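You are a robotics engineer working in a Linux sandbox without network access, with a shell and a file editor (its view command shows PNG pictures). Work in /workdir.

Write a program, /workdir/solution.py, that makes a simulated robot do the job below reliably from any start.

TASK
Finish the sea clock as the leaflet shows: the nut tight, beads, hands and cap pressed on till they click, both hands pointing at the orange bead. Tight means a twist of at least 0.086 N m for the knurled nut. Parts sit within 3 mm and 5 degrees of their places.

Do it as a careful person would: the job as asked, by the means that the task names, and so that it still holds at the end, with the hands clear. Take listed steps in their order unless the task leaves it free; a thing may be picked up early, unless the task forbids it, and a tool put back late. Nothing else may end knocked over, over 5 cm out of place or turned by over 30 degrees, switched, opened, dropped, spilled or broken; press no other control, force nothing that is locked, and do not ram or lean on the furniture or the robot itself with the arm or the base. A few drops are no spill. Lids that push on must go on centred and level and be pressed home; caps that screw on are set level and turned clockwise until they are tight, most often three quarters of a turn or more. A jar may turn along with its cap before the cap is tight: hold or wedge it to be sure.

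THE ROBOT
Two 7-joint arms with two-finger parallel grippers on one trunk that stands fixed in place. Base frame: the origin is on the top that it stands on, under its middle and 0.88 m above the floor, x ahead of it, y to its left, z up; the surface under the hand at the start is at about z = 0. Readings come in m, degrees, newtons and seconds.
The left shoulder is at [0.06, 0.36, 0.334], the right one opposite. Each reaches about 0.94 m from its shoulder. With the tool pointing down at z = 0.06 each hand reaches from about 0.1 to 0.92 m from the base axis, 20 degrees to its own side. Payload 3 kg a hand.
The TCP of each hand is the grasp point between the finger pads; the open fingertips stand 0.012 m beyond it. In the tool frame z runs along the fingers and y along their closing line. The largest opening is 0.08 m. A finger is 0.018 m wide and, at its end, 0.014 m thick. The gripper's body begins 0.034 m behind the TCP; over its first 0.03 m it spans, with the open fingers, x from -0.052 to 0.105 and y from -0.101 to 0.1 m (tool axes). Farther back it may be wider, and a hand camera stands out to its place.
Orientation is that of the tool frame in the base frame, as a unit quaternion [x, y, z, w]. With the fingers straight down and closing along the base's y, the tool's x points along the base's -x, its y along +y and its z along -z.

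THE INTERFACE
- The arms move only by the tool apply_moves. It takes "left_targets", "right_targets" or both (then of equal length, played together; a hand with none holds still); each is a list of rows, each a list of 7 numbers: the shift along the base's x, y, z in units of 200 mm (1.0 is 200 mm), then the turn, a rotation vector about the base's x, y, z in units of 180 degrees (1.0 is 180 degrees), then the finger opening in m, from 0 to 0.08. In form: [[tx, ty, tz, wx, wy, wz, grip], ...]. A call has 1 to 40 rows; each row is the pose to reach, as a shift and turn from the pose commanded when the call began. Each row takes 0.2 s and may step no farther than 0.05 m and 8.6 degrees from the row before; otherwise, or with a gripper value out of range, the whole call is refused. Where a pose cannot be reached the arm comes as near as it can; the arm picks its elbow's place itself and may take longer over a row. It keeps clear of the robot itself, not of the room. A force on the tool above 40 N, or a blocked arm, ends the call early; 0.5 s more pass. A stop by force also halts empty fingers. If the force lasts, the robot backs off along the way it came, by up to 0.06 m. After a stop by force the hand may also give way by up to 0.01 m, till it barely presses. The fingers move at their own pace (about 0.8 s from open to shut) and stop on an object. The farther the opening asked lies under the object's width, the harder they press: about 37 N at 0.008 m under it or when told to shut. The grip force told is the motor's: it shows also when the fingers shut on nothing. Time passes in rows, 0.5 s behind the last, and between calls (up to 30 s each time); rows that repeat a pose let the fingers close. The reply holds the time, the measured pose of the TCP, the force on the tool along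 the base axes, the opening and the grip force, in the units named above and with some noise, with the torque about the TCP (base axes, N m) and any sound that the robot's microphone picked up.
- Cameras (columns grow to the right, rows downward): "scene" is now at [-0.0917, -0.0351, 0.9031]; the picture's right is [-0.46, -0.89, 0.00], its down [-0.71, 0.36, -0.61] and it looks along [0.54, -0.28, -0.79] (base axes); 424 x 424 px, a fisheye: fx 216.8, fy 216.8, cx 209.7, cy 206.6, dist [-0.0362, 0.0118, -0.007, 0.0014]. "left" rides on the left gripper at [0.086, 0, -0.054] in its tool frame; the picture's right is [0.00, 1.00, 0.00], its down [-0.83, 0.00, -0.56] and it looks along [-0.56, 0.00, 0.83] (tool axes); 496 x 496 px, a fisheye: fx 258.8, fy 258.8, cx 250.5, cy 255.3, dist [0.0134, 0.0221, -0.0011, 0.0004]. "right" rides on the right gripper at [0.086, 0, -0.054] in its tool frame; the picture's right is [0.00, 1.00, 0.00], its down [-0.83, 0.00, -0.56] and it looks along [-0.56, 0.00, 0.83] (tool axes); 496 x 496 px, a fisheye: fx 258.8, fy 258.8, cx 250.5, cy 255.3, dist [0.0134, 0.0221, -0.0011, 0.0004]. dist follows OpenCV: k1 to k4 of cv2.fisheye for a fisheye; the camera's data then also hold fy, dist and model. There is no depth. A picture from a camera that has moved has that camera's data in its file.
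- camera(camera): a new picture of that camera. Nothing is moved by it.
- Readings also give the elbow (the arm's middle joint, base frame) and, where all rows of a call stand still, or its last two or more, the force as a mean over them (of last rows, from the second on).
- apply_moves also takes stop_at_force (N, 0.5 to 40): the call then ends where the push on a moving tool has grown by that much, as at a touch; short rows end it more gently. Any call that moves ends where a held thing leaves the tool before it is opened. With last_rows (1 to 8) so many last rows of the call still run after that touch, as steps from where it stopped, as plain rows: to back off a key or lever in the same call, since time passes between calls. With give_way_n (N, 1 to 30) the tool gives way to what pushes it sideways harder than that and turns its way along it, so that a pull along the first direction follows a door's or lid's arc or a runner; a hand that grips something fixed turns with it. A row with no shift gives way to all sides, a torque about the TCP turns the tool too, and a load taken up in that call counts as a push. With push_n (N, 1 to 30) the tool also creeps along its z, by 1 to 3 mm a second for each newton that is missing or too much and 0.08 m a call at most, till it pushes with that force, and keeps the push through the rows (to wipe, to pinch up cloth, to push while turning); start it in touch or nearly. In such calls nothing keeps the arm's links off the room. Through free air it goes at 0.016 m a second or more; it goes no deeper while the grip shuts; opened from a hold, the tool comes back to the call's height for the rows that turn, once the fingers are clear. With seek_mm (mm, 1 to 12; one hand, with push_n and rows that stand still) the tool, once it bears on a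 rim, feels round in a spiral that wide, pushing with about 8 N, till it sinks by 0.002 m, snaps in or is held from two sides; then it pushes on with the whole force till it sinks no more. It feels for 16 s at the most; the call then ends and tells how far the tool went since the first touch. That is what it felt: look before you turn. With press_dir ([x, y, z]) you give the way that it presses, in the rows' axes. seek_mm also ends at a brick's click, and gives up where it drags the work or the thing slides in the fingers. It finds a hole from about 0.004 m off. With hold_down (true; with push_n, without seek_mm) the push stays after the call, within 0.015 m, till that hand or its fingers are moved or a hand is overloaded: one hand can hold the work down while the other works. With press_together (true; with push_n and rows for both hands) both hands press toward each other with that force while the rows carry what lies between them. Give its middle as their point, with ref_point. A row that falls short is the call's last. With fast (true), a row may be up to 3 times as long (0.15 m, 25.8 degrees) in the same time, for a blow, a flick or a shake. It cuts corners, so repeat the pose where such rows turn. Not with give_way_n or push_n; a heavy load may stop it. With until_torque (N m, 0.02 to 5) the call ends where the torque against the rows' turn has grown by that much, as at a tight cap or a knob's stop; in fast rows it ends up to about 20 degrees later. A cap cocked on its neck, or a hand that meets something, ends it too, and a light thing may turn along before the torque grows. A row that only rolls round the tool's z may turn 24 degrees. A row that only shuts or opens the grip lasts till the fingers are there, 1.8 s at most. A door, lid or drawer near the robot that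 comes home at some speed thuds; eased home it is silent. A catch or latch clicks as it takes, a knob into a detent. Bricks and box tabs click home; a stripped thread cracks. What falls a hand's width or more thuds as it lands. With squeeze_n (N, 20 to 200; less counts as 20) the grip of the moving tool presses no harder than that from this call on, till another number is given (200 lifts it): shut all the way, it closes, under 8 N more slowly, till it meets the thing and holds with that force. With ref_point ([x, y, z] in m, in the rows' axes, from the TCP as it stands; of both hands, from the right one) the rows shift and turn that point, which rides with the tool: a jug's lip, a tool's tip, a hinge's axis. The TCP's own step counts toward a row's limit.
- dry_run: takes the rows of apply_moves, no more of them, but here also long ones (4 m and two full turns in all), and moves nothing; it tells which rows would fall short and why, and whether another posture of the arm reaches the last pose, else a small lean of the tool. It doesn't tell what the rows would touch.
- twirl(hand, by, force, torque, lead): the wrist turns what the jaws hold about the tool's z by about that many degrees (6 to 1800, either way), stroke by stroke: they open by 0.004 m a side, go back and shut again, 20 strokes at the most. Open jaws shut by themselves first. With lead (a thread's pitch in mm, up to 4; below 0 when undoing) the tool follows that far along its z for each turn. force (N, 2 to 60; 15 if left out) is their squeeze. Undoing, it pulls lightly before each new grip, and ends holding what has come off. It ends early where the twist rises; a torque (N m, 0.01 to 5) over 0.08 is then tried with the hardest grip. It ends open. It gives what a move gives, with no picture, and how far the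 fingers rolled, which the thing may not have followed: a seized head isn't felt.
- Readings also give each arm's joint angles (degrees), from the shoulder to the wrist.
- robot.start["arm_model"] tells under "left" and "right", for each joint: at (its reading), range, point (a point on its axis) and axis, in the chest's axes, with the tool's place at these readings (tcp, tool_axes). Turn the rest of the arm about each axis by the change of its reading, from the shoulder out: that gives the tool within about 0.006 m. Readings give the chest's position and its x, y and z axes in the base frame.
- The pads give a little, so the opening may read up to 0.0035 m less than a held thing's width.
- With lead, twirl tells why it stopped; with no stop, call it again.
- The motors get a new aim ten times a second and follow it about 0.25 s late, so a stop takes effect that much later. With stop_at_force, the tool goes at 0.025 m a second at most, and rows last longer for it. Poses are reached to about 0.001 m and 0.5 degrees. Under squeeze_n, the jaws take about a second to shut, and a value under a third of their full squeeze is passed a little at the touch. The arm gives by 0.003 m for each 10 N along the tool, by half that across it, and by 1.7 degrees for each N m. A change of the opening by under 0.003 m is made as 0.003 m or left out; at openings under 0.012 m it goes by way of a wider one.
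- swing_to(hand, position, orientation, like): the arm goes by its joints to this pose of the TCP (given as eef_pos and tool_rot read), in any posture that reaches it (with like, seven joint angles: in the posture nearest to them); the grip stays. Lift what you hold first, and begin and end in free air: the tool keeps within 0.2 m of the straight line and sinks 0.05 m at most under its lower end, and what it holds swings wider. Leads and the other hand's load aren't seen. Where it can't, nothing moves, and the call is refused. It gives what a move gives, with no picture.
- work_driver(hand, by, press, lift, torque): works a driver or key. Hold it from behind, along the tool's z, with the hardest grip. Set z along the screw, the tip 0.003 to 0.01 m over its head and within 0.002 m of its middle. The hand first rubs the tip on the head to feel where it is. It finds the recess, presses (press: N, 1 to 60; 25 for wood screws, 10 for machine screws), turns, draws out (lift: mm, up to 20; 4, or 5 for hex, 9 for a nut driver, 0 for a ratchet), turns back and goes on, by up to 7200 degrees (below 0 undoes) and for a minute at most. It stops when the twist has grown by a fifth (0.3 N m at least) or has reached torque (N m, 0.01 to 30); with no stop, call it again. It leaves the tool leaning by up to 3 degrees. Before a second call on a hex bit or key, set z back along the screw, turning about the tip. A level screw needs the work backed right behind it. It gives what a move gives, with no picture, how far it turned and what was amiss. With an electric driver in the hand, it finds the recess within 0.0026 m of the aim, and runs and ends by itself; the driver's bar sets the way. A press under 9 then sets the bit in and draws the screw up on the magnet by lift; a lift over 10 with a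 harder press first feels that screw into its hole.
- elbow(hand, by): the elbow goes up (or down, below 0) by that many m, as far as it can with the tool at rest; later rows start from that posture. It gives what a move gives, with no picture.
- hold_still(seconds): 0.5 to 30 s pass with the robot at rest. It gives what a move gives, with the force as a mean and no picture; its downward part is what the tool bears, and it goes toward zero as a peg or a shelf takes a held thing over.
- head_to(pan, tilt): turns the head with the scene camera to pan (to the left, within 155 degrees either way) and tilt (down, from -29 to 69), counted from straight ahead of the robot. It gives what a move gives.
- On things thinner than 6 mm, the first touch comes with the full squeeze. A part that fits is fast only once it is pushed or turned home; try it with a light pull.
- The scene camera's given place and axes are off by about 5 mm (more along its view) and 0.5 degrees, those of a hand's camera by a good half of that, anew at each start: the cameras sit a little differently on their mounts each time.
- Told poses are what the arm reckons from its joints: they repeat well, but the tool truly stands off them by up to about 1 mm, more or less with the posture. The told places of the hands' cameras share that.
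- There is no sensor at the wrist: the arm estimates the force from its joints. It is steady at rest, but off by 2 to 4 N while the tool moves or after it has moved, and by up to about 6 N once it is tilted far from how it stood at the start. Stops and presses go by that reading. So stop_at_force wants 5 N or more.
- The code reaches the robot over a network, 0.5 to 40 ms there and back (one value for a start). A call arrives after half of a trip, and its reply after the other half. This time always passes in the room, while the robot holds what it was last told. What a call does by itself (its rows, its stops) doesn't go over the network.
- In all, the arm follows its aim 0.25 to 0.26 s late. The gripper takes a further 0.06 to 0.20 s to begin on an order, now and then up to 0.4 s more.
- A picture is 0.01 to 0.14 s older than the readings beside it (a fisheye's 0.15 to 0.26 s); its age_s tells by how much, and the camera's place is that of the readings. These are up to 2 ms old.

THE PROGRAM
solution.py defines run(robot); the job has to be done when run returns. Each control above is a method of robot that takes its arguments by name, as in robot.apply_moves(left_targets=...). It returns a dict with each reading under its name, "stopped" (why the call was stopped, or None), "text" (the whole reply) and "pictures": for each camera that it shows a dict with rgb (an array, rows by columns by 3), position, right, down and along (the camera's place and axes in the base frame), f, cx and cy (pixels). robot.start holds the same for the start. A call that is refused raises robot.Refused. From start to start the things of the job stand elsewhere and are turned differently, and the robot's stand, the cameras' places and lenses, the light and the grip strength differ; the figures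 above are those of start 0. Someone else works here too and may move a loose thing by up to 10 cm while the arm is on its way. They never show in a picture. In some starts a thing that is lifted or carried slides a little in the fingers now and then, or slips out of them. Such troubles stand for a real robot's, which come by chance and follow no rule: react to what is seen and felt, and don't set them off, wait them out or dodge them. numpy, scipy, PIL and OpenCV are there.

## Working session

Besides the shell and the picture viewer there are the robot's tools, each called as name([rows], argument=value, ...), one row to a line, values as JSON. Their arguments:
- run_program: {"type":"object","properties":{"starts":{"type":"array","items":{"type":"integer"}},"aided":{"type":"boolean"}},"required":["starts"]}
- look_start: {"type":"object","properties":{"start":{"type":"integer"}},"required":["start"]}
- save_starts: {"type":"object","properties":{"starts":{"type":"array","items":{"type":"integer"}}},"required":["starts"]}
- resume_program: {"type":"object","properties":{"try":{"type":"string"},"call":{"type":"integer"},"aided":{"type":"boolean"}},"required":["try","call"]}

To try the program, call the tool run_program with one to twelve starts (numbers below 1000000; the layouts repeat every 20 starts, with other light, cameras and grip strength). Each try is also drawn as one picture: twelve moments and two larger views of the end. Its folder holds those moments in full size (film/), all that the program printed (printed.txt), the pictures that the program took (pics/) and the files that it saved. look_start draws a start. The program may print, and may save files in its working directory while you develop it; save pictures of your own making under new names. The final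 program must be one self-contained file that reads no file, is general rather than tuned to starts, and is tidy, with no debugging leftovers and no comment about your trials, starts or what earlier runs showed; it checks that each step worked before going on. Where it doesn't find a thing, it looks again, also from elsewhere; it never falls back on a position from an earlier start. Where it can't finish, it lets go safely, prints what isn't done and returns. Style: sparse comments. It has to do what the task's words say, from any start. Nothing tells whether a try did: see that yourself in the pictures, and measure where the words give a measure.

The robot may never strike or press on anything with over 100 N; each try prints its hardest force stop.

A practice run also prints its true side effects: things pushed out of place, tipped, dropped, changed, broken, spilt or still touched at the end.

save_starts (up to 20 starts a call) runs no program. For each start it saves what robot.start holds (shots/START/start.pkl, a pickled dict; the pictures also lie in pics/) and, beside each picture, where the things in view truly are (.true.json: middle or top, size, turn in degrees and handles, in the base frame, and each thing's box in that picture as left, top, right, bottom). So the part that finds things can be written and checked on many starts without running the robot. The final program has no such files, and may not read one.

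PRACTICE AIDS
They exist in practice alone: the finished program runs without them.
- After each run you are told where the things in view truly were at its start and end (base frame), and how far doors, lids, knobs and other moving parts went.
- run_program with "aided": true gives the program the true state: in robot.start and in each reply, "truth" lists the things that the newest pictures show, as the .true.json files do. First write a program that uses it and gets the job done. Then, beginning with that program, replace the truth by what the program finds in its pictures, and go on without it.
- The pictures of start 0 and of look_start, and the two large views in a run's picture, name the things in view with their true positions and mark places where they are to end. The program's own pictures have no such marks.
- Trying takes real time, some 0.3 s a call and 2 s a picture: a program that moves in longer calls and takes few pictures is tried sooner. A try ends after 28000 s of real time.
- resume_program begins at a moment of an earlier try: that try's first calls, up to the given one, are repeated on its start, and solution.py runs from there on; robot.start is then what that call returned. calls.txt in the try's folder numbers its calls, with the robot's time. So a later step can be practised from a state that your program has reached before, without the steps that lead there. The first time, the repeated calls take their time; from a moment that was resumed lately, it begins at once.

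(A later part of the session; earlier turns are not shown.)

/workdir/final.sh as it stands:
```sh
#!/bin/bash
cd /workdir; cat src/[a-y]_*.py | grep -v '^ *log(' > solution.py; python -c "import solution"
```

run_program(starts=[209,289,9,269,309,229,0,18,247,12,250,14], aided=true)

```text
start 209: the program ran to its end; ended at 5 s after 4 calls; force stops 0; side effects: none; picture: runs/061_start209/film.png
truly, at the start (base frame, m): clock face middle [0.271, -0.042, 0.041], turned -179.0 degrees; washer middle [0.353, 0.075, 0.019], turned -90.0 degrees; knurled nut middle [0.281, 0.076, 0.014], turned 22.0 degrees; short hand middle [0.263, -0.187, 0.014], turned -117.0 degrees; long hand middle [0.328, -0.245, 0.014], turned -90.0 degrees; spindle cap middle [0.21, -0.299, 0.015], turned 30.0 degrees; orange hour bead middle [0.325, 0.221, 0.015], turned 9.0 degrees; white hour bead middle [0.353, 0.137, 0.015], turned -90.0 degrees; white hour bead middle [0.209, 0.195, 0.015], turned -111.0 degrees; white hour bead middle [0.255, 0.115, 0.015], turned 18.0 degrees; resin stirrer head middle [0.396, 0.4, 0.299], slid to 0.0 (shut 0.0, open 0.11); sea clock leaflet middle [0.505, -0.12, 0.133], turned -90.0 degrees; resin stirrer paddle middle [0.348, 0.4, 0.184], turned to 0.0 degrees (shut 0.0, open 360.0); resin stirrer plug middle [0.673, 0.3, 0.24], turned -90.0 degrees; paint shaker rubber cup middle [0.453, 0.18, 0.082], slid to -0.0 (shut 0.0, open 0.004); paint shaker plug middle [0.673, 0.1, 0.24], turned -90.0 degrees
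truly, at the end (base frame, m): clock face middle [0.271, -0.042, 0.041], turned -179.0 degrees; washer middle [0.353, 0.075, 0.019], turned -90.0 degrees; knurled nut middle [0.281, 0.076, 0.014], turned 22.0 degrees; short hand middle [0.263, -0.187, 0.014], turned -117.0 degrees; long hand middle [0.328, -0.245, 0.014], turned -90.0 degrees; spindle cap middle [0.21, -0.299, 0.015], turned 30.0 degrees; orange hour bead middle [0.325, 0.221, 0.015], turned 9.0 degrees; white hour bead middle [0.353, 0.137, 0.015], turned -90.0 degrees; white hour bead middle [0.209, 0.195, 0.015], turned -111.0 degrees; white hour bead middle [0.255, 0.115, 0.015], turned 18.0 degrees; clock making board middle [0.285, -0.06, 0.011], turned -90.0 degrees; sea clock leaflet middle [0.505, -0.12, 0.133], turned -90.0 degrees; paint shaker rubber cup middle [0.453, 0.18, 0.082], slid to -0.0 (shut 0.0, open 0.004); resin stirrer head middle [0.396, 0.4, 0.299], slid to 0.0 (shut 0.0, open 0.11); paint shaker middle [0.453, 0.18, 0.035], turned -90.0 degrees; paint shaker plug middle [0.673, 0.1, 0.24], turned -90.0 degrees
truly, parts that move: resin stirrer head slides from 0 (shut) to 110 (open) mm: 0 at the start, 0 to 0 on the way, 0 at the end; resin stirrer paddle turns from 0 (shut) to 360 (open) degrees: 0 at the start, 0 to 0 on the way, 0 at the end; paint shaker rubber cup slides from 0 (shut) to 4 (open) mm: -0 at the start, -0 to -0 on the way, -0 at the end
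[-0.1151, 0.3589, 0.61] [0.3005 0.3603 0.6199]
[ 0.27   -0.0418  0.0353] [0.2995 0.0005 0.3002] []

start 289: the program ran to its end; ended at 5 s after 4 calls; force stops 0; side effects: none; picture: runs/061_start289/film.png
truly, at the start (base frame, m): clock face middle [0.271, -0.042, 0.041], turned -179.0 degrees; washer middle [0.353, 0.075, 0.019], turned -90.0 degrees; knurled nut middle [0.281, 0.076, 0.014], turned 22.0 degrees; short hand middle [0.263, -0.187, 0.014], turned -117.0 degrees; long hand middle [0.328, -0.245, 0.014], turned -90.0 degrees; spindle cap middle [0.21, -0.299, 0.015], turned 30.0 degrees; orange hour bead middle [0.325, 0.221, 0.015], turned 9.0 degrees; white hour bead middle [0.353, 0.137, 0.015], turned -90.0 degrees; white hour bead middle [0.209, 0.195, 0.015], turned -111.0 degrees; white hour bead middle [0.255, 0.115, 0.015], turned 18.0 degrees; resin stirrer head middle [0.396, 0.4, 0.299], slid to 0.0 (shut 0.0, open 0.11); sea clock leaflet middle [0.505, -0.12, 0.133], turned -90.0 degrees; resin stirrer paddle middle [0.348, 0.4, 0.184], turned to 0.0 degrees (shut 0.0, open 360.0); resin stirrer plug middle [0.673, 0.3, 0.24], turned -90.0 degrees; paint shaker rubber cup middle [0.453, 0.18, 0.082], slid to -0.0 (shut 0.0, open 0.004); paint shaker plug middle [0.673, 0.1, 0.24], turned -90.0 degrees
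truly, at the end (base frame, m): clock face middle [0.271, -0.042, 0.041], turned -179.0 degrees; washer middle [0.353, 0.075, 0.019], turned -90.0 degrees; knurled nut middle [0.281, 0.076, 0.014], turned 22.0 degrees; short hand middle [0.263, -0.187, 0.014], turned -117.0 degrees; long hand middle [0.328, -0.245, 0.014], turned -90.0 degrees; spindle cap middle [0.21, -0.299, 0.015], turned 30.0 degrees; orange hour bead middle [0.325, 0.221, 0.015], turned 9.0 degrees; white hour bead middle [0.353, 0.137, 0.015], turned -90.0 degrees; white hour bead middle [0.209, 0.195, 0.015], turned -111.0 degrees; white hour bead middle [0.255, 0.115, 0.015], turned 18.0 degrees; clock making board middle [0.285, -0.06, 0.011], turned -90.0 degrees; sea clock leaflet middle [0.505, -0.12, 0.133], turned -90.0 degrees; paint shaker rubber cup middle [0.453, 0.18, 0.082], slid to -0.0 (shut 0.0, open 0.004); resin stirrer head middle [0.396, 0.4, 0.299], slid to 0.0 (shut 0.0, open 0.11); paint shaker middle [0.453, 0.18, 0.035], turned -90.0 degrees; paint shaker plug middle [0.673, 0.1, 0.24], turned -90.0 degrees
truly, parts that move: resin stirrer head slides from 0 (shut) to 110 (open) mm: 0 at the start, 0 to 0 on the way, 0 at the end; resin stirrer paddle turns from 0 (shut) to 360 (open) degrees: 0 at the start, 0 to 0 on the way, 0 at the end; paint shaker rubber cup slides from 0 (shut) to 4 (open) mm: -0 at the start, -0 to -0 on the way, -0 at the end
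[-0.115, 0.3591, 0.6102] [0.3002 0.3598 0.6197]
[ 0.273  -0.0422  0.0353] [2.999e-01 3.000e-04 3.002e-01] []

start 9: the program ran to its end; ended at 4 s after 4 calls; force stops 0; side effects: none; picture: runs/061_start9/film.png
truly, at the start (base frame, m): clock face middle [0.271, -0.042, 0.041], turned -179.0 degrees; washer middle [0.353, 0.075, 0.019], turned -90.0 degrees; knurled nut middle [0.281, 0.076, 0.014], turned 22.0 degrees; short hand middle [0.263, -0.187, 0.014], turned -117.0 degrees; long hand middle [0.328, -0.245, 0.014], turned -90.0 degrees; spindle cap middle [0.21, -0.299, 0.015], turned 30.0 degrees; orange hour bead middle [0.325, 0.221, 0.015], turned 9.0 degrees; white hour bead middle [0.353, 0.137, 0.015], turned -90.0 degrees; white hour bead middle [0.209, 0.195, 0.015], turned -111.0 degrees; white hour bead middle [0.255, 0.115, 0.015], turned 18.0 degrees; resin stirrer head middle [0.396, 0.4, 0.299], slid to 0.0 (shut 0.0, open 0.11); sea clock leaflet middle [0.505, -0.12, 0.133], turned -90.0 degrees; resin stirrer paddle middle [0.348, 0.4, 0.184], turned to 0.0 degrees (shut 0.0, open 360.0); resin stirrer plug middle [0.673, 0.3, 0.24], turned -90.0 degrees; paint shaker plug middle [0.673, 0.1, 0.24], turned -90.0 degrees; paint shaker rubber cup middle [0.453, 0.18, 0.082], slid to -0.0 (shut 0.0, open 0.004)
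truly, at the end (base frame, m): clock face middle [0.271, -0.042, 0.041], turned -179.0 degrees; washer middle [0.353, 0.075, 0.019], turned -90.0 degrees; knurled nut middle [0.281, 0.076, 0.014], turned 22.0 degrees; short hand middle [0.263, -0.187, 0.014], turned -117.0 degrees; long hand middle [0.328, -0.245, 0.014], turned -90.0 degrees; spindle cap middle [0.21, -0.299, 0.015], turned 30.0 degrees; orange hour bead middle [0.325, 0.221, 0.015], turned 9.0 degrees; white hour bead middle [0.353, 0.137, 0.015], turned -90.0 degrees; white hour bead middle [0.209, 0.195, 0.015], turned -111.0 degrees; white hour bead middle [0.255, 0.115, 0.015], turned 18.0 degrees; clock making board middle [0.285, -0.06, 0.011], turned -90.0 degrees; sea clock leaflet middle [0.505, -0.12, 0.133], turned -90.0 degrees; paint shaker rubber cup middle [0.453, 0.18, 0.082], slid to -0.0 (shut 0.0, open 0.004); resin stirrer head middle [0.396, 0.4, 0.299], slid to 0.0 (shut 0.0, open 0.11); paint shaker middle [0.453, 0.18, 0.035], turned -90.0 degrees; paint shaker plug middle [0.673, 0.1, 0.24], turned -90.0 degrees
truly, parts that move: resin stirrer head slides from 0 (shut) to 110 (open) mm: 0 at the start, 0 to 0 on the way, 0 at the end; resin stirrer paddle turns from 0 (shut) to 360 (open) degrees: 0 at the start, 0 to 0 on the way, 0 at the end; paint shaker rubber cup slides from 0 (shut) to 4 (open) mm: -0 at the start, -0 to -0 on the way, -0 at the end
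[-0.1151, 0.36, 0.61] [0.2999 0.3604 0.6207]
[ 0.27   -0.0422  0.0353] [2.996e-01 1.000e-04 3.000e-01] []

start 269: the program ran to its end; ended at 5 s after 4 calls; force stops 0; side effects: none; picture: runs/061_start269/film.png
truly, at the start (base frame, m): clock face middle [0.271, -0.042, 0.041], turned -179.0 degrees; washer middle [0.353, 0.075, 0.019], turned -90.0 degrees; knurled nut middle [0.281, 0.076, 0.014], turned 22.0 degrees; short hand middle [0.263, -0.187, 0.014], turned -117.0 degrees; long hand middle [0.328, -0.245, 0.014], turned -90.0 degrees; spindle cap middle [0.21, -0.299, 0.015], turned 30.0 degrees; orange hour bead middle [0.325, 0.221, 0.015], turned 9.0 degrees; white hour bead middle [0.353, 0.137, 0.015], turned -90.0 degrees; white hour bead middle [0.209, 0.195, 0.015], turned -111.0 degrees; white hour bead middle [0.255, 0.115, 0.015], turned 18.0 degrees; resin stirrer head middle [0.396, 0.4, 0.299], slid to 0.0 (shut 0.0, open 0.11); resin stirrer plug middle [0.673, 0.3, 0.24], turned -90.0 degrees; resin stirrer paddle middle [0.348, 0.4, 0.184], turned to 0.0 degrees (shut 0.0, open 360.0); sea clock leaflet middle [0.505, -0.12, 0.133], turned -90.0 degrees; paint shaker plug middle [0.673, 0.1, 0.24], turned -90.0 degrees; paint shaker rubber cup middle [0.453, 0.18, 0.082], slid to -0.0 (shut 0.0, open 0.004)
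truly, at the end (base frame, m): clock face middle [0.271, -0.042, 0.041], turned -179.0 degrees; washer middle [0.353, 0.075, 0.019], turned -90.0 degrees; knurled nut middle [0.281, 0.076, 0.014], turned 22.0 degrees; short hand middle [0.263, -0.187, 0.014], turned -117.0 degrees; long hand middle [0.328, -0.245, 0.014], turned -90.0 degrees; spindle cap middle [0.21, -0.299, 0.015], turned 30.0 degrees; orange hour bead middle [0.325, 0.221, 0.015], turned 9.0 degrees; white hour bead middle [0.353, 0.137, 0.015], turned -90.0 degrees; white hour bead middle [0.209, 0.195, 0.015], turned -111.0 degrees; white hour bead middle [0.255, 0.115, 0.015], turned 18.0 degrees; clock making board middle [0.285, -0.06, 0.011], turned -90.0 degrees; sea clock leaflet middle [0.505, -0.12, 0.133], turned -90.0 degrees; paint shaker rubber cup middle [0.453, 0.18, 0.082], slid to -0.0 (shut 0.0, open 0.004); resin stirrer head middle [0.396, 0.4, 0.299], slid to 0.0 (shut 0.0, open 0.11); paint shaker middle [0.453, 0.18, 0.035], turned -90.0 degrees; paint shaker plug middle [0.673, 0.1, 0.24], turned -90.0 degrees
truly, parts that move: resin stirrer head slides from 0 (shut) to 110 (open) mm: 0 at the start, 0 to 0 on the way, 0 at the end; resin stirrer paddle turns from 0 (shut) to 360 (open) degrees: 0 at the start, 0 to 0 on the way, 0 at the end; paint shaker rubber cup slides from 0 (shut) to 4 (open) mm: -0 at the start, -0 to -0 on the way, -0 at the end
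[-0.115, 0.36, 0.6098] [0.2998 0.3604 0.6204]
[ 0.27   -0.045   0.0353] [2.999e-01 1.000e-04 2.997e-01] []

start 309: the program ran to its end; ended at 5 s after 4 calls; force stops 0; side effects: none; picture: runs/061_start309/film.png
truly, at the start (base frame, m): clock face middle [0.271, -0.042, 0.041], turned -179.0 degrees; washer middle [0.353, 0.075, 0.019], turned -90.0 degrees; knurled nut middle [0.281, 0.076, 0.014], turned 22.0 degrees; short hand middle [0.263, -0.187, 0.014], turned -117.0 degrees; long hand middle [0.328, -0.245, 0.014], turned -90.0 degrees; spindle cap middle [0.21, -0.299, 0.015], turned 30.0 degrees; orange hour bead middle [0.325, 0.221, 0.015], turned 9.0 degrees; white hour bead middle [0.353, 0.137, 0.015], turned -90.0 degrees; white hour bead middle [0.209, 0.195, 0.015], turned -111.0 degrees; white hour bead middle [0.255, 0.115, 0.015], turned 18.0 degrees; resin stirrer head middle [0.396, 0.4, 0.299], slid to 0.0 (shut 0.0, open 0.11); paint shaker rubber cup middle [0.453, 0.18, 0.082], slid to -0.0 (shut 0.0, open 0.004); sea clock leaflet middle [0.505, -0.12, 0.133], turned -90.0 degrees; resin stirrer paddle middle [0.348, 0.4, 0.184], turned to 0.0 degrees (shut 0.0, open 360.0); resin stirrer plug middle [0.673, 0.3, 0.24], turned -90.0 degrees; paint shaker middle [0.453, 0.18, 0.035], turned -90.0 degrees
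truly, at the end (base frame, m): clock face middle [0.271, -0.042, 0.041], turned -179.0 degrees; washer middle [0.353, 0.075, 0.019], turned -90.0 degrees; knurled nut middle [0.281, 0.076, 0.014], turned 22.0 degrees; short hand middle [0.263, -0.187, 0.014], turned -117.0 degrees; long hand middle [0.328, -0.245, 0.014], turned -90.0 degrees; spindle cap middle [0.21, -0.299, 0.015], turned 30.0 degrees; orange hour bead middle [0.325, 0.221, 0.015], turned 9.0 degrees; white hour bead middle [0.353, 0.137, 0.015], turned -90.0 degrees; white hour bead middle [0.209, 0.195, 0.015], turned -111.0 degrees; white hour bead middle [0.255, 0.115, 0.015], turned 18.0 degrees; clock making board middle [0.285, -0.06, 0.011], turned -90.0 degrees; sea clock leaflet middle [0.505, -0.12, 0.133], turned -90.0 degrees; paint shaker rubber cup middle [0.453, 0.18, 0.082], slid to -0.0 (shut 0.0, open 0.004); resin stirrer head middle [0.396, 0.4, 0.299], slid to 0.0 (shut 0.0, open 0.11); paint shaker middle [0.453, 0.18, 0.035], turned -90.0 degrees; paint shaker plug middle [0.673, 0.1, 0.24], turned -90.0 degrees
truly, parts that move: resin stirrer head slides from 0 (shut) to 110 (open) mm: 0 at the start, 0 to 0 on the way, 0 at the end; paint shaker rubber cup slides from 0 (shut) to 4 (open) mm: -0 at the start, -0 to -0 on the way, -0 at the end; resin stirrer paddle turns from 0 (shut) to 360 (open) degrees: 0 at the start, 0 to 0 on the way, 0 at the end
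[-0.1159, 0.3579, 0.609] [0.2994 0.3604 0.6202]
[ 0.273  -0.0414  0.0353] [0.2996 0.0006 0.3004] []

start 229: the program ran to its end; ended at 5 s after 4 calls; force stops 0; side effects: none; picture: runs/061_start229/film.png
truly, at the start (base frame, m): clock face middle [0.271, -0.042, 0.041], turned -179.0 degrees; washer middle [0.353, 0.075, 0.019], turned -90.0 degrees; knurled nut middle [0.281, 0.076, 0.014], turned 22.0 degrees; short hand middle [0.263, -0.187, 0.014], turned -117.0 degrees; long hand middle [0.328, -0.245, 0.014], turned -90.0 degrees; spindle cap middle [0.21, -0.299, 0.015], turned 30.0 degrees; orange hour bead middle [0.325, 0.221, 0.015], turned 9.0 degrees; white hour bead middle [0.353, 0.137, 0.015], turned -90.0 degrees; white hour bead middle [0.209, 0.195, 0.015], turned -111.0 degrees; white hour bead middle [0.255, 0.115, 0.015], turned 18.0 degrees; resin stirrer head middle [0.396, 0.4, 0.299], slid to 0.0 (shut 0.0, open 0.11); resin stirrer paddle middle [0.348, 0.4, 0.184], turned to 0.0 degrees (shut 0.0, open 360.0); sea clock leaflet middle [0.505, -0.12, 0.133], turned -90.0 degrees; paint shaker rubber cup middle [0.453, 0.18, 0.082], slid to -0.0 (shut 0.0, open 0.004); resin stirrer plug middle [0.673, 0.3, 0.24], turned -90.0 degrees; resin stirrer power switch middle [0.399, 0.348, 0.035], turned to -0.0 degrees (shut 0.0, open 40.0)
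truly, at the end (base frame, m): clock face middle [0.271, -0.042, 0.041], turned -179.0 degrees; washer middle [0.353, 0.075, 0.019], turned -90.0 degrees; knurled nut middle [0.281, 0.076, 0.014], turned 22.0 degrees; short hand middle [0.263, -0.187, 0.014], turned -117.0 degrees; long hand middle [0.328, -0.245, 0.014], turned -90.0 degrees; spindle cap middle [0.21, -0.299, 0.015], turned 30.0 degrees; orange hour bead middle [0.325, 0.221, 0.015], turned 9.0 degrees; white hour bead middle [0.353, 0.137, 0.015], turned -90.0 degrees; white hour bead middle [0.209, 0.195, 0.015], turned -111.0 degrees; white hour bead middle [0.255, 0.115, 0.015], turned 18.0 degrees; clock making board middle [0.285, -0.06, 0.011], turned -90.0 degrees; sea clock leaflet middle [0.505, -0.12, 0.133], turned -90.0 degrees; paint shaker rubber cup middle [0.453, 0.18, 0.082], slid to -0.0 (shut 0.0, open 0.004); resin stirrer head middle [0.396, 0.4, 0.299], slid to 0.0 (shut 0.0, open 0.11); paint shaker middle [0.453, 0.18, 0.035], turned -90.0 degrees; paint shaker plug middle [0.673, 0.1, 0.24], turned -90.0 degrees
truly, parts that move: resin stirrer head slides from 0 (shut) to 110 (open) mm: 0 at the start, 0 to 0 on the way, 0 at the end; resin stirrer paddle turns from 0 (shut) to 360 (open) degrees: 0 at the start, 0 to 0 on the way, 0 at the end; paint shaker rubber cup slides from 0 (shut) to 4 (open) mm: -0 at the start, -0 to -0 on the way, -0 at the end; resin stirrer power switch turns from 0 (shut) to 40 (open) degrees: -0 at the start, -0 to -0 on the way, -0 at the end
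[-0.1151, 0.3592, 0.61] [0.3002 0.3597 0.6203]
[ 0.273  -0.0479  0.0353] [2.996e-01 1.000e-04 3.006e-01] []

start 0: the program ran to its end; ended at 5 s after 4 calls; force stops 0; side effects: none; picture: runs/061_start0/film.png
truly, at the start (base frame, m): clock face middle [0.269, 0.004, 0.041], turned 94.0 degrees; washer middle [0.353, 0.125, 0.019], turned -90.0 degrees; knurled nut middle [0.297, 0.125, 0.014], turned -90.0 degrees; short hand middle [0.219, -0.153, 0.014], turned 10.0 degrees; long hand middle [0.278, -0.203, 0.014], turned -169.0 degrees; spindle cap middle [0.245, -0.267, 0.015], turned -25.0 degrees; orange hour bead middle [0.351, 0.289, 0.009], turned 3.0 degrees; white hour bead middle [0.361, 0.162, 0.015], turned 25.0 degrees; white hour bead middle [0.2, 0.234, 0.015], turned 41.0 degrees; white hour bead middle [0.213, 0.196, 0.015], turned 82.0 degrees; resin stirrer head middle [0.396, 0.45, 0.299], slid to 0.0 (shut 0.0, open 0.11); resin stirrer paddle middle [0.348, 0.45, 0.184], turned to 0.0 degrees (shut 0.0, open 360.0); sea clock leaflet middle [0.515, -0.078, 0.133], turned -91.0 degrees; paint shaker rubber cup middle [0.453, 0.23, 0.082], slid to -0.0 (shut 0.0, open 0.004); ink bottle middle [0.567, -0.252, 0.578], turned -100.0 degrees; ink bottle middle [0.569, -0.303, 0.578], turned -58.0 degrees
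truly, at the end (base frame, m): clock face middle [0.269, 0.004, 0.041], turned 94.0 degrees; washer middle [0.353, 0.125, 0.019], turned -90.0 degrees; knurled nut middle [0.297, 0.125, 0.014], turned -90.0 degrees; short hand middle [0.219, -0.153, 0.014], turned 10.0 degrees; long hand middle [0.278, -0.203, 0.014], turned -169.0 degrees; spindle cap middle [0.245, -0.267, 0.015], turned -25.0 degrees; orange hour bead middle [0.351, 0.289, 0.009], turned 3.0 degrees; white hour bead middle [0.361, 0.162, 0.015], turned 25.0 degrees; white hour bead middle [0.2, 0.234, 0.015], turned 41.0 degrees; white hour bead middle [0.213, 0.196, 0.015], turned 82.0 degrees; clock making board middle [0.285, -0.01, 0.011], turned -90.0 degrees; sea clock leaflet middle [0.515, -0.078, 0.133], turned -91.0 degrees; resin stirrer head middle [0.396, 0.45, 0.299], slid to 0.0 (shut 0.0, open 0.11); paint shaker rubber cup middle [0.453, 0.23, 0.082], slid to -0.0 (shut 0.0, open 0.004); paint shaker middle [0.453, 0.23, 0.035], turned -90.0 degrees; paint shaker plug middle [0.673, 0.15, 0.24], turned -90.0 degrees
truly, parts that move: resin stirrer head slides from 0 (shut) to 110 (open) mm: 0 at the start, 0 to 0 on the way, 0 at the end; resin stirrer paddle turns from 0 (shut) to 360 (open) degrees: 0 at the start, 0 to 0 on the way, 0 at the end; paint shaker rubber cup slides from 0 (shut) to 4 (open) mm: -0 at the start, -0 to -0 on the way, -0 at the end
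[-0.1149, 0.359, 0.61] [0.3001 0.3607 0.6201]
[0.267  0.0005 0.0353] [0.2994 0.0006 0.2995] []

start 18: the program ran to its end; ended at 5 s after 4 calls; force stops 0; side effects: none; picture: runs/061_start18/film.png
truly, at the start (base frame, m): clock face middle [0.289, -0.01, 0.041], turned -90.0 degrees; washer middle [0.353, 0.125, 0.019], turned -90.0 degrees; knurled nut middle [0.272, 0.106, 0.014], turned 167.0 degrees; short hand middle [0.286, -0.145, 0.014], turned -25.0 degrees; long hand middle [0.328, -0.195, 0.014], turned -90.0 degrees; orange hour bead middle [0.332, 0.29, 0.006], turned -151.0 degrees; white hour bead middle [0.327, 0.205, 0.015], turned -17.0 degrees; white hour bead middle [0.209, 0.247, 0.015], turned -76.0 degrees; white hour bead middle [0.221, 0.208, 0.015], turned 45.0 degrees; sea clock leaflet middle [0.522, -0.071, 0.133], turned -91.0 degrees; paint shaker rubber cup middle [0.453, 0.23, 0.082], slid to -0.0 (shut 0.0, open 0.004); resin stirrer head middle [0.396, 0.45, 0.299], slid to 0.0 (shut 0.0, open 0.11); resin stirrer paddle middle [0.348, 0.45, 0.184], turned to 0.0 degrees (shut 0.0, open 360.0); paint shaker middle [0.453, 0.23, 0.035], turned -90.0 degrees; resin stirrer power switch middle [0.399, 0.398, 0.035], turned to -0.0 degrees (shut 0.0, open 40.0); resin stirrer plug middle [0.673, 0.35, 0.24], turned -90.0 degrees
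truly, at the end (base frame, m): clock face middle [0.289, -0.01, 0.041], turned -90.0 degrees; washer middle [0.353, 0.125, 0.019], turned -90.0 degrees; knurled nut middle [0.272, 0.106, 0.014], turned 167.0 degrees; short hand middle [0.286, -0.145, 0.014], turned -25.0 degrees; long hand middle [0.328, -0.195, 0.014], turned -90.0 degrees; spindle cap middle [0.177, -0.301, 0.006], turned 127.0 degrees; orange hour bead middle [0.332, 0.29, 0.006], turned -151.0 degrees; white hour bead middle [0.327, 0.205, 0.015], turned -17.0 degrees; white hour bead middle [0.209, 0.247, 0.015], turned -76.0 degrees; white hour bead middle [0.221, 0.208, 0.015], turned 45.0 degrees; clock making board middle [0.285, -0.01, 0.011], turned -90.0 degrees; sea clock leaflet middle [0.522, -0.071, 0.133], turned -91.0 degrees; resin stirrer head middle [0.396, 0.45, 0.299], slid to 0.0 (shut 0.0, open 0.11); paint shaker rubber cup middle [0.453, 0.23, 0.082], slid to -0.0 (shut 0.0, open 0.004); paint shaker middle [0.453, 0.23, 0.035], turned -90.0 degrees; paint shaker plug middle [0.673, 0.15, 0.24], turned -90.0 degrees
truly, parts that move: paint shaker rubber cup slides from 0 (shut) to 4 (open) mm: -0 at the start, -0 to -0 on the way, -0 at the end; resin stirrer head slides from 0 (shut) to 110 (open) mm: 0 at the start, 0 to 0 on the way, 0 at the end; resin stirrer paddle turns from 0 (shut) to 360 (open) degrees: 0 at the start, 0 to 0 on the way, 0 at the end; resin stirrer power switch turns from 0 (shut) to 40 (open) degrees: -0 at the start, -0 to -0 on the way, -0 at the end
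[-0.116, 0.3593, 0.609] [0.2999 0.3606 0.6199]
[ 0.291  -0.009   0.0353] [ 0.2993 -0.      0.3001] []

start 247: the program ran to its end; ended at 4 s after 4 calls; force stops 0; side effects: none; picture: runs/061_start247/film.png
truly, at the start (base frame, m): clock face middle [0.248, -0.003, 0.041], turned -92.0 degrees; washer middle [0.318, 0.129, 0.019], turned -92.0 degrees; knurled nut middle [0.254, 0.147, 0.014], turned -66.0 degrees; short hand middle [0.228, -0.124, 0.014], turned 98.0 degrees; long hand middle [0.28, -0.19, 0.014], turned -92.0 degrees; spindle cap middle [0.224, -0.23, 0.015], turned -71.0 degrees; orange hour bead middle [0.301, 0.271, 0.015], turned -101.0 degrees; white hour bead middle [0.31, 0.187, 0.015], turned -103.0 degrees; white hour bead middle [0.196, 0.285, 0.015], turned 169.0 degrees; white hour bead middle [0.215, 0.247, 0.015], turned -38.0 degrees; resin stirrer head middle [0.396, 0.45, 0.299], slid to 0.0 (shut 0.0, open 0.11); resin stirrer paddle middle [0.348, 0.45, 0.184], turned to 0.0 degrees (shut 0.0, open 360.0); resin stirrer plug middle [0.673, 0.35, 0.24], turned -90.0 degrees; paint shaker rubber cup middle [0.453, 0.23, 0.082], slid to -0.0 (shut 0.0, open 0.004); sea clock leaflet middle [0.51, -0.067, 0.133], turned -88.0 degrees; paint shaker plug middle [0.673, 0.15, 0.24], turned -90.0 degrees
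truly, at the end (base frame, m): clock face middle [0.248, -0.003, 0.041], turned -92.0 degrees; washer middle [0.318, 0.129, 0.019], turned -92.0 degrees; knurled nut middle [0.254, 0.147, 0.014], turned -66.0 degrees; short hand middle [0.228, -0.124, 0.014], turned 98.0 degrees; long hand middle [0.28, -0.19, 0.014], turned -92.0 degrees; spindle cap middle [0.224, -0.23, 0.015], turned -71.0 degrees; orange hour bead middle [0.301, 0.271, 0.015], turned -101.0 degrees; white hour bead middle [0.31, 0.187, 0.015], turned -103.0 degrees; white hour bead middle [0.196, 0.285, 0.015], turned 169.0 degrees; white hour bead middle [0.215, 0.247, 0.015], turned -38.0 degrees; clock making board middle [0.244, -0.003, 0.011], turned -92.0 degrees; sea clock leaflet middle [0.51, -0.067, 0.133], turned -88.0 degrees; resin stirrer head middle [0.396, 0.45, 0.299], slid to 0.0 (shut 0.0, open 0.11); paint shaker rubber cup middle [0.453, 0.23, 0.082], slid to -0.0 (shut 0.0, open 0.004); paint shaker middle [0.453, 0.23, 0.035], turned -90.0 degrees; paint shaker plug middle [0.673, 0.15, 0.24], turned -90.0 degrees
truly, parts that move: resin stirrer head slides from 0 (shut) to 110 (open) mm: 0 at the start, 0 to 0 on the way, 0 at the end; resin stirrer paddle turns from 0 (shut) to 360 (open) degrees: 0 at the start, 0 to 0 on the way, 0 at the end; paint shaker rubber cup slides from 0 (shut) to 4 (open) mm: -0 at the start, -0 to -0 on the way, -0 at the end
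[-0.1161, 0.358, 0.6089] [0.2994 0.3604 0.6199]
[ 0.243  -0.0022  0.0353] [2.997e-01 3.000e-04 3.003e-01] []

start 12: the program ran to its end; ended at 4 s after 4 calls; force stops 0; side effects: none; picture: runs/061_start12/film.png
truly, at the start (base frame, m): clock face middle [0.289, 0.04, 0.041], turned -90.0 degrees; washer middle [0.353, 0.175, 0.019], turned -90.0 degrees; knurled nut middle [0.303, 0.211, 0.014], turned 101.0 degrees; short hand middle [0.297, -0.123, 0.014], turned -66.0 degrees; long hand middle [0.321, -0.198, 0.014], turned -102.0 degrees; spindle cap middle [0.261, -0.247, 0.015], turned -171.0 degrees; orange hour bead middle [0.317, 0.365, 0.007], turned -2.0 degrees; white hour bead middle [0.328, 0.268, 0.015], turned -178.0 degrees; white hour bead middle [0.236, 0.319, 0.015], turned 125.0 degrees; white hour bead middle [0.256, 0.263, 0.015], turned -126.0 degrees; resin stirrer head middle [0.396, 0.5, 0.299], slid to 0.0 (shut 0.0, open 0.11); resin stirrer plug middle [0.673, 0.4, 0.24], turned -90.0 degrees; sea clock leaflet middle [0.511, -0.031, 0.133], turned -91.0 degrees; paint shaker plug middle [0.673, 0.2, 0.24], turned -90.0 degrees; ink bottle middle [0.567, -0.202, 0.578], turned -100.0 degrees; resin stirrer middle [0.383, 0.5, 0.185], turned -90.0 degrees
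truly, at the end (base frame, m): clock face middle [0.289, 0.04, 0.041], turned -90.0 degrees; washer middle [0.353, 0.175, 0.019], turned -90.0 degrees; knurled nut middle [0.303, 0.211, 0.014], turned 101.0 degrees; short hand middle [0.297, -0.123, 0.014], turned -66.0 degrees; long hand middle [0.321, -0.198, 0.014], turned -102.0 degrees; spindle cap middle [0.261, -0.247, 0.015], turned -171.0 degrees; orange hour bead middle [0.317, 0.365, 0.007], turned -2.0 degrees; white hour bead middle [0.328, 0.268, 0.015], turned -178.0 degrees; white hour bead middle [0.236, 0.319, 0.015], turned 125.0 degrees; white hour bead middle [0.256, 0.263, 0.015], turned -126.0 degrees; clock making board middle [0.285, 0.04, 0.011], turned -90.0 degrees; sea clock leaflet middle [0.511, -0.031, 0.133], turned -91.0 degrees; resin stirrer head middle [0.396, 0.5, 0.299], slid to 0.0 (shut 0.0, open 0.11); paint shaker rubber cup middle [0.453, 0.28, 0.082], slid to -0.0 (shut 0.0, open 0.004); paint shaker middle [0.453, 0.28, 0.035], turned -90.0 degrees; paint shaker plug middle [0.673, 0.2, 0.24], turned -90.0 degrees
truly, parts that move: resin stirrer head slides from 0 (shut) to 110 (open) mm: 0 at the start, 0 to 0 on the way, 0 at the end; paint shaker rubber cup slides from 0 (shut) to 4 (open) mm: -0 at the start, -0 to -0 on the way, -0 at the end
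[-0.1171, 0.3609, 0.6088] [0.2996 0.3595 0.6199]
[0.291  0.0364 0.0353] [2.997e-01 2.000e-04 3.000e-01] []

start 250: the program ran to its end; ended at 7 s after 6 calls; force stops 0; side effects: none; picture: runs/061_start250/film.png
truly, at the start (base frame, m): clock face middle [0.257, 0.307, 0.041], turned 93.0 degrees; washer middle [0.353, 0.425, 0.019], turned -90.0 degrees; knurled nut middle [0.297, 0.425, 0.014], turned -90.0 degrees; short hand middle [0.202, 0.153, 0.014], turned -67.0 degrees; long hand middle [0.291, 0.103, 0.014], turned 151.0 degrees; spindle cap middle [0.222, 0.051, 0.015], turned 11.0 degrees; orange hour bead middle [0.368, 0.559, 0.015], turned 77.0 degrees; white hour bead middle [0.34, 0.508, 0.015], turned 34.0 degrees; white hour bead middle [0.171, 0.57, 0.007], turned 126.0 degrees; white hour bead middle [0.279, 0.512, 0.015], turned 64.0 degrees; paint shaker rubber cup middle [0.453, 0.53, 0.082], slid to -0.0 (shut 0.0, open 0.004); resin stirrer head middle [0.397, 0.75, 0.299], slid to 0.0 (shut 0.0, open 0.11); ink bottle middle [0.567, 0.048, 0.578], turned -100.0 degrees; sea clock leaflet middle [0.517, 0.227, 0.133], turned -88.0 degrees; ink bottle middle [0.569, -0.004, 0.578], turned -58.0 degrees; resin stirrer paddle middle [0.348, 0.75, 0.184], turned to 0.0 degrees (shut 0.0, open 360.0)
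truly, at the end (base frame, m): clock face middle [0.257, 0.307, 0.041], turned 93.0 degrees; washer middle [0.353, 0.425, 0.019], turned -90.0 degrees; knurled nut middle [0.297, 0.425, 0.014], turned -90.0 degrees; short hand middle [0.202, 0.153, 0.014], turned -67.0 degrees; long hand middle [0.291, 0.103, 0.014], turned 151.0 degrees; spindle cap middle [0.222, 0.051, 0.015], turned 11.0 degrees; orange hour bead middle [0.368, 0.559, 0.015], turned 77.0 degrees; white hour bead middle [0.34, 0.508, 0.015], turned 34.0 degrees; white hour bead middle [0.171, 0.57, 0.007], turned 126.0 degrees; white hour bead middle [0.279, 0.512, 0.015], turned 64.0 degrees; sea clock leaflet middle [0.517, 0.227, 0.133], turned -88.0 degrees; clock making board middle [0.285, 0.29, 0.011], turned -90.0 degrees; ultraviolet lamp middle [0.418, -0.12, 0.048], turned -90.0 degrees; ink bottle middle [0.567, 0.048, 0.578], turned -100.0 degrees; ultraviolet lamp start button middle [0.368, -0.185, 0.1], slid to -0.0 (shut 0.0, open 0.003); ultraviolet lamp tray middle [0.375, -0.12, 0.019], slid to 0.0 (shut 0.0, open 0.13)
truly, parts that move: paint shaker rubber cup slides from 0 (shut) to 4 (open) mm: -0 at the start, -0 to -0 on the way, -0 at the end; resin stirrer head slides from 0 (shut) to 110 (open) mm: 0 at the start, 0 to 0 on the way, 0 at the end; resin stirrer paddle turns from 0 (shut) to 360 (open) degrees: 0 at the start, 0 to 0 on the way, 0 at the end; ultraviolet lamp start button slides from 0 (shut) to 3 (open) mm: -0 at the start, -0 to -0 on the way, -0 at the end; ultraviolet lamp tray slides from 0 (shut) to 130 (open) mm: 0 at the start, 0 to 0 on the way, 0 at the end
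[-0.116, 0.36, 0.609] [0.3001 0.3606 0.6205]
[0.252  0.3062 0.0353] [0.2998 0.1505 0.2996] []

start 14: the program ran to its end; ended at 5 s after 4 calls; force stops 0; side effects: none; picture: runs/061_start14/film.png
truly, at the start (base frame, m): clock face middle [0.245, -0.002, 0.041], turned -176.0 degrees; washer middle [0.345, 0.125, 0.019], turned -90.0 degrees; knurled nut middle [0.275, 0.151, 0.014], turned 80.0 degrees; short hand middle [0.216, -0.179, 0.014], turned -111.0 degrees; long hand middle [0.317, -0.195, 0.014], turned -90.0 degrees; spindle cap middle [0.181, -0.238, 0.015], turned -107.0 degrees; orange hour bead middle [0.363, 0.268, 0.015], turned 42.0 degrees; white hour bead middle [0.345, 0.187, 0.015], turned -90.0 degrees; white hour bead middle [0.199, 0.239, 0.015], turned 24.0 degrees; white hour bead middle [0.254, 0.207, 0.015], turned 100.0 degrees; resin stirrer head middle [0.396, 0.45, 0.299], slid to 0.0 (shut 0.0, open 0.11); resin stirrer paddle middle [0.348, 0.45, 0.184], turned to 0.0 degrees (shut 0.0, open 360.0); resin stirrer plug middle [0.673, 0.35, 0.24], turned -90.0 degrees; paint shaker rubber cup middle [0.453, 0.23, 0.082], slid to -0.0 (shut 0.0, open 0.004); sea clock leaflet middle [0.509, -0.07, 0.133], turned -95.0 degrees; paint shaker plug middle [0.673, 0.15, 0.24], turned -90.0 degrees
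truly, at the end (base frame, m): clock face middle [0.245, -0.002, 0.041], turned -176.0 degrees; washer middle [0.345, 0.125, 0.019], turned -90.0 degrees; knurled nut middle [0.275, 0.151, 0.014], turned 80.0 degrees; short hand middle [0.216, -0.179, 0.014], turned -111.0 degrees; long hand middle [0.317, -0.195, 0.014], turned -90.0 degrees; spindle cap middle [0.181, -0.238, 0.015], turned -107.0 degrees; orange hour bead middle [0.363, 0.268, 0.015], turned 42.0 degrees; white hour bead middle [0.345, 0.187, 0.015], turned -90.0 degrees; white hour bead middle [0.199, 0.239, 0.015], turned 24.0 degrees; white hour bead middle [0.254, 0.207, 0.015], turned 100.0 degrees; clock making board middle [0.276, -0.009, 0.011], turned -90.0 degrees; sea clock leaflet middle [0.509, -0.07, 0.133], turned -95.0 degrees; resin stirrer head middle [0.396, 0.45, 0.299], slid to 0.0 (shut 0.0, open 0.11); paint shaker rubber cup middle [0.453, 0.23, 0.082], slid to -0.0 (shut 0.0, open 0.004); paint shaker middle [0.453, 0.23, 0.035], turned -90.0 degrees; paint shaker plug middle [0.673, 0.15, 0.24], turned -90.0 degrees
truly, parts that move: resin stirrer head slides from 0 (shut) to 110 (open) mm: 0 at the start, 0 to 0 on the way, 0 at the end; resin stirrer paddle turns from 0 (shut) to 360 (open) degrees: 0 at the start, 0 to 0 on the way, 0 at the end; paint shaker rubber cup slides from 0 (shut) to 4 (open) mm: -0 at the start, -0 to -0 on the way, -0 at the end
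[-0.1151, 0.358, 0.6099] [0.3001 0.3599 0.6203]
[ 0.243  -0.0027  0.0353] [0.2998 0.0006 0.3   ] []
```

```bash
cd /workdir; grep -c -E "leant|hardest press|REFUSED" runs/061*/log.txt | tr '\n' ' '; echo; grep -l -E "leant|hardest press" runs/*/log.txt | tr '\n' ' '; cat runs/061_start209/log.txt | cut -c1-200; cat src/n_plan.py
```

```text
runs/061_start0/log.txt:0 runs/061_start12/log.txt:0 runs/061_start14/log.txt:0 runs/061_start18/log.txt:0 runs/061_start209/log.txt:0 runs/061_start229/log.txt:0 runs/061_start247/log.txt:0 runs/061_start250/log.txt:0 runs/061_start269/log.txt:0 runs/061_start289/log.txt:0 runs/061_start309/log.txt:0 runs/061_start9/log.txt:0 
runs/037_start9/log.txt runs/060_start209/log.txt    #1 swing l t2/1 [401.8, 221.1, 415.7] yaw -0.1 pitch 0.0 F [0.6, 0.6, 1.3] Tz -0.36 w 80.0  
   #2 swing l t3/2 [300.5, 360.3, 619.9] yaw 0.1 pitch -0.1 F [0.9, -0.2, -0.1] Tz -0.24 w 80.0  
   #3 swing r t4/3 [299.5, 0.5, 300.2] yaw -0.1 pitch 25.0 F [0.5, -1.3, 2.5] Tz -0.3 w 80.0  
   #4 camera r 0 


PITCHES = (0, 15, -15, 30, -23, 45, -29)
YAWS, ROLLS = range(-180, 180, 15), range(-180, 180, 5)
# A hand's hub is eight-sided: it keeps its direction in the fingers only when it is taken by its flats.
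FLATS = (-157.5, -22.5, 22.5, 157.5)
FINGER_GAP, BODY_GAP = 0.0008, 0.004
Plan = namedtuple('Plan', 'arm grasp end')


def tip_depth(pitch):
    """How far the lowest corner of a finger lies under the TCP."""
    return 0.012 * np.cos(np.radians(pitch)) + 0.009 * abs(np.sin(np.radians(pitch)))


def tip_shift(pitch):
    """The shift of a grasp that brings that corner over the part's middle."""
    return 0.012 * np.sin(np.radians(pitch)) - 0.009 * np.cos(np.radians(pitch)) * np.sign(pitch)


class Grasp:
    """A way to take a part from above; shift moves the fingers along their width."""

    def __init__(self, part, yaw, pitch, shift=0.0, floor=0.0):
        toe = min(0.0035 if part.upright and not pitch else 0.002, part.kind.height - 0.0045)
        z = max(part.ground + toe, floor + 0.0012) + tip_depth(pitch)
        sure = part.upright and part.score > CLEAR
        self.part, self.opening = part, round(float(np.hypot(2 * part.kind.radius, 0 if sure else part.kind.height)) + 0.008, 3)
        self.pose = Pose(at_height(part.centre, z) + shift * heading(yaw), yaw, pitch)

    def turned(self, yaw, pitch):
        return attitude(yaw, pitch) @ attitude(*self.pose[1:]).T

    def bringing(self, centre, yaw, pitch):
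        """The hand's pose with the part's middle at centre."""
        return Pose(centre + self.turned(yaw, pitch) @ (self.pose.p - self.part.centre), yaw, pitch)

    def carried(self, arm):
        """Where the part's middle is in that arm's hand."""
        return arm.aim + arm.aim_R @ attitude(*self.pose[1:]).T @ (self.part.centre - self.pose.p)

    def awkwardness(self, pitch):
        """Let go at that pitch, the part should drop onto its foot, or else lie on its side rather than tumble."""
        up = (self.turned(0, pitch) @ self.part.axis)[2]
        lean = np.degrees(np.arccos(np.clip(up if self.part.kind.domed or self.part.kind.blade else abs(up), -1, 1)))
        return lean / 20 if lean < 38 else 4 + abs(lean - 90) / 10


class Planner:
    """Chooses arms and poses; those that have failed are shunned."""

    def __init__(self, watch):
        self.watch, self.scene, self.shunned = watch, watch.scene, []

    def fits(self, arm, pose, room, opening):
        return (not any(arm is other and flat_distance(pose.p, bad.p) < 0.01 and abs(wrap(pose.yaw - bad.yaw)) < 20
                        and pose.pitch == bad.pitch for other, bad in self.shunned)
                and arm.can_be(pose, room, opening, FINGER_GAP, BODY_GAP))

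    def grasps(self, part, pitches):
        """(cost, grasp) for each way to take the part that leaves room for the hand, the best first."""
        room, found = self.scene.room(but=part.centre), []
        floors = [z for z in (0, BOARD_Z, FACE_Z) if part.ground - 0.0085 < z < max(part.centre[2], part.ground + 0.004)]
        lying = abs(part.axis[2]) < 0.98
        base = bearing(part.blade if part.blade is not None else part.axis if lying else heading(0))
        rolls, shifts = ROLLS if part.blade is None else FLATS, (0.0, 0.003, -0.003, 0.006, -0.006)
        for roll, pitch, shift, floor in product(rolls, pitches, shifts, floors):
            grasp = Grasp(part, base + roll, pitch, shift, floor)
            finger_gap, body_gap = room.gaps(grasp.pose.p, attitude(base + roll, pitch), grasp.opening)
            if finger_gap > FINGER_GAP and body_gap > BODY_GAP:
                skew = abs(wrap(roll, 180)) * lying
                cost = min(skew, 105 - skew) / 12 + abs(pitch) / 60 + (shift / 0.004) ** 2
                cost += max(floor - part.ground, 0) / 0.002
                found.append((cost - min(finger_gap, 0.003) / 0.002 - min(body_gap, 0.02) / 0.008, grasp))
        now = self.watch.arm.pose.yaw
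        return sorted(found, key=lambda f: f[0] + abs(wrap(f[1].pose.yaw - now)) / 1000)

    def stances(self, seat, tips=False):
        """The most upright pitch at which a seat can be worked, and the yaws open to each arm, the best first."""
        clock = self.scene.clock
        part, room = Part(seat.kind, 1, seat.centre(clock)), self.scene.room(but=seat.centre(clock))

        def cost(pose):
            R = attitude(*pose[1:])
            return flat_distance(pose.p + R @ EYE, clock.centre) - 8 * min(room.gaps(pose.p, R, 0.03)[1], 0.025)

        for pitch in PITCHES:
            grasps = [Grasp(part, yaw, pitch, tips * tip_shift(pitch), FACE_Z) for yaw in YAWS]
            grasps.sort(key=lambda grasp: cost(grasp.pose) + abs(grasp.pose.yaw) / 2e4)
            yaws = {arm: [g.pose.yaw for g in grasps if self.fits(arm, g.pose, room, g.opening)]
                    for arm in self.watch.by_turns()}
            if any(yaws.values()):
                return pitch, {arm: ways for arm, ways in yaws.items() if ways}
        raise Failed('no arm can get at its place')

    def to_seat(self, part, seat):
        """A plan that takes the part straight to its seat, or None."""
        pitch, yaws = self.stances(seat)
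        centre, room = seat.centre(self.scene.clock), self.scene.room(but=part.centre)
        grasps = self.grasps(part, [pitch]) if part.upright and part.score > CLEAR else []
        pointed = part.blade is not None
        if pointed:
            grasps = [(cost, grasp) for cost, grasp in grasps if heading(grasp.pose.yaw) @ part.blade < 0]
        for best in (1, 99):
            for arm in yaws:
                for cost, grasp in grasps:
                    if cost < grasps[0][0] + best and self.fits(arm, grasp.pose, room, grasp.opening):
                        for yaw in [grasp.pose.yaw + self.scene.clock.noon - bearing(part.blade)] if pointed else yaws[arm]:
                            end = grasp.bringing(centre, yaw, pitch)
                            if self.fits(arm, end._replace(p=end.p + 0.003 * UP), self.scene.room(but=centre), grasp.opening):
                                return Plan(arm, grasp, end)
        return None

    def free_spots(self, part, seat):
        """Places on the board from which the seat's arm could take the part, the roomiest first."""
        pitch, takers = self.stances(seat)
        board, posts = self.scene.board, self.scene.room(but=part.centre).posts
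        spots = [board.at(x, y) for x in np.arange(-0.06, 0.061, 0.02) for y in np.arange(-0.25, 0.251, 0.02)]
        space = [(np.linalg.norm(posts[:, :2] - spot[:2], axis=1) - posts[:, 2]).min() for spot in spots]
        order = np.argsort([abs(board.local(spot)[0]) / 8 + flat_distance(spot, seat.centre(self.scene.clock)) / 15
                            - min(gap, 0.06) for spot, gap in zip(spots, space)])

        def well_in_reach(spot, chain):
            spare = 0.015 * np.sign(flat_distance(spot, chain.shoulder) - 0.5) * unit(spot - chain.shoulder)
            return chain.inverse(at_height(spot, TRAVEL_Z) + spare, 0, pitch) is not None

        return [spots[k] for k in order if space[k] > 0.025 and any(well_in_reach(spots[k], arm.chain) for arm in takers)][:25]

    def can_raise(self, part, room):
        """Whether there is room to take a lying part with the hand leaning far enough to stand it up."""
        grasps = [Grasp(part, bearing(part.axis), 45), Grasp(part, bearing(-part.axis), -29)]
        return any(arm.can_be(g.pose, room, g.opening, FINGER_GAP, 0.012) for g in grasps for arm in self.watch.arms)

    def lay_down(self, arm, grasp, pitch, spots):
        """A pose in which the arm can set the part down at one of the spots, or None."""
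        part, room = grasp.part, self.scene.room(but=grasp.part.centre)
        for spot, yaw in product(spots, (90, -90, 0, 45, -45, 135, -135, 180)):
            Q = grasp.turned(yaw, pitch)
            laid = Part(part.kind, 1, spot + (part.kind.depth(Q @ part.axis) + 0.0005) * UP, Q @ part.axis,
                        None if part.blade is None else Q @ part.blade)
            end = grasp.bringing(laid.centre, yaw, pitch)
            end = end._replace(p=at_height(end.p, max(end.p[2], BOARD_Z + tip_depth(pitch) + 0.001)))
            blade = at_height(laid.centre, BOARD_Z + 0.004) + (laid.along_blade() - laid.centre) * [1, 1, 0]
            if (room.distances(blade) > 0.003).all() and room.gaps(end.p, attitude(yaw, pitch), 0.03)[1] > BODY_GAP:
                if self.fits(arm, end, room, grasp.opening) and (laid.axis[2] > 0.7 or self.can_raise(laid, room)):
                    return end
        return None

    def to_board(self, part, seat):
        """A plan that sets the part down on the board, as nearly upright as can be, or None."""
        spots, room = self.free_spots(part, seat), self.scene.room(but=part.centre)
        options = [(cost + grasp.awkwardness(pitch) + abs(pitch) / 60, grasp, pitch)
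                   for cost, grasp in self.grasps(part, PITCHES) for pitch in PITCHES]
        able = {}
        for _, grasp, pitch in sorted(options, key=lambda option: option[0]):
            for arm in self.watch.by_turns():
                if (arm, grasp) not in able:
                    able[arm, grasp] = self.fits(arm, grasp.pose, room, grasp.opening)
                if able[arm, grasp] and able.get((arm, pitch), True):
                    end = self.lay_down(arm, grasp, pitch, spots)
                    if end:
                        return Plan(arm, grasp, end)
                    able[arm, pitch] = False
        return None
```

```bash
cd /workdir; ./final.sh; cp solution.py dev/final_v3.py; md5sum solution.py; wc -l solution.py; diff dev/final_v2.py solution.py; grep -n -E "#|log\(|open\(['\"]|pickle|truth" solution.py | grep -v "arm.open" | cut -c1-170; head -30 solution.py; python3 -m pyflakes solution.py 2>&1 | head; awk 'length>130' solution.py | wc -l
```

```text
b448ab10ceb4da315eb8f612346bc8eb  solution.py
1596 solution.py
177,178c177,178
<     def inverse(self, p, yaw, pitch=0.0):
<         """Joint angles with the elbow up, or None."""
---
>     def inverse(self, p, yaw, pitch=0.0, like=None):
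>         """Joint angles with the elbow up, or near the given ones; None if there are none."""
184c184
<         q = np.array([self.sense * swing, 150 * far - 58, 0, 195 - 130 * far, 0, 45, roll])
---
>         q = np.array([self.sense * swing, 150 * far - 58, 0, 195 - 130 * far, 0, 45, roll] if like is None else like)
1121,1125c1121
<         for arm in self.arms:
<             arm.move(arm.aim + [-0.03, 0, 0.06])
<             arm.move(np.array([0.3, arm.aim[1], arm.aim[2] + 0.04]), step=0.03)
<         idle = self.arms[1]
<         idle.swing(idle.rest.p, attitude(0), idle.chain.inverse(*idle.rest))
---
>         self.park(self.arms[1])
1135a1132,1139
> 
>     def park(self, arm):
>         """Lifts the hand over the stirrer and to its rest, with the elbow in line with the shoulder and so off the side wall."""
>         in_line = arm.q + arm.q[0] * np.array([-1, 0, 1, 0, 0, 0, 0])
>         for p, like in ((arm.aim + [-0.03, 0, 0.06], in_line), (arm.rest.p, None)):
>             q = arm.chain.inverse(p, 0, 0, like)
>             if q is None or not arm.swing(p, attitude(0), q):
>                 raise Failed(f'the {arm.hand} arm cannot make way')
76:    logs = np.log(rgb + 8)
136:                value = np.log(rgb.max(-1) + 8)
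318:# Room left to the things round the board, in its axes.
319:# Boxes: x from, x to, y from, y to, height, rise along x. Posts: x, y, radius, height.
525:# On level ground a part stands, or lies on its side or its shoulder; against an edge it may lean any way.
698:            light = blur(np.log(view.sample(points).mean(-1) + 8), 0.9)
753:GIVE = 0.0003  # m for each newton along the tool; half of that across it
950:# A hand's hub is eight-sided: it keeps its direction in the fingers only when it is taken by its flats.
1297:LOOSE = {WASHER: 0.003, NUT: 0.006}  # m over its seat at which a part that is no push fit is let go
1298:TWIST = 0.14  # N m
1331:        # Glare can hide a part from close by: one that is found again where it was missed is there.
"""Finishes the sea clock: washer, nut, four hour beads, both hands and the cap."""
import time
from collections import namedtuple
from functools import cache
from itertools import combinations, pairwise, permutations, product

import cv2
import numpy as np
from scipy import ndimage
from scipy.optimize import least_squares
from scipy.spatial.transform import Rotation

UP = np.array([0.0, 0.0, 1.0])
DOWN = np.diag([-1.0, 1.0, -1.0])
Pose = namedtuple('Pose', 'p yaw pitch', defaults=(0.0, 0.0))


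class Failed(Exception):
    """A step cannot be finished."""


class Setback(Exception):
    """An attempt went wrong and may be repeated."""


def turn(axis, degrees):
    return cv2.Rodrigues(np.asarray(axis, float) * np.radians(degrees))[0]


def rotvec(R):
python3.13: No module named pyflakes
0
```

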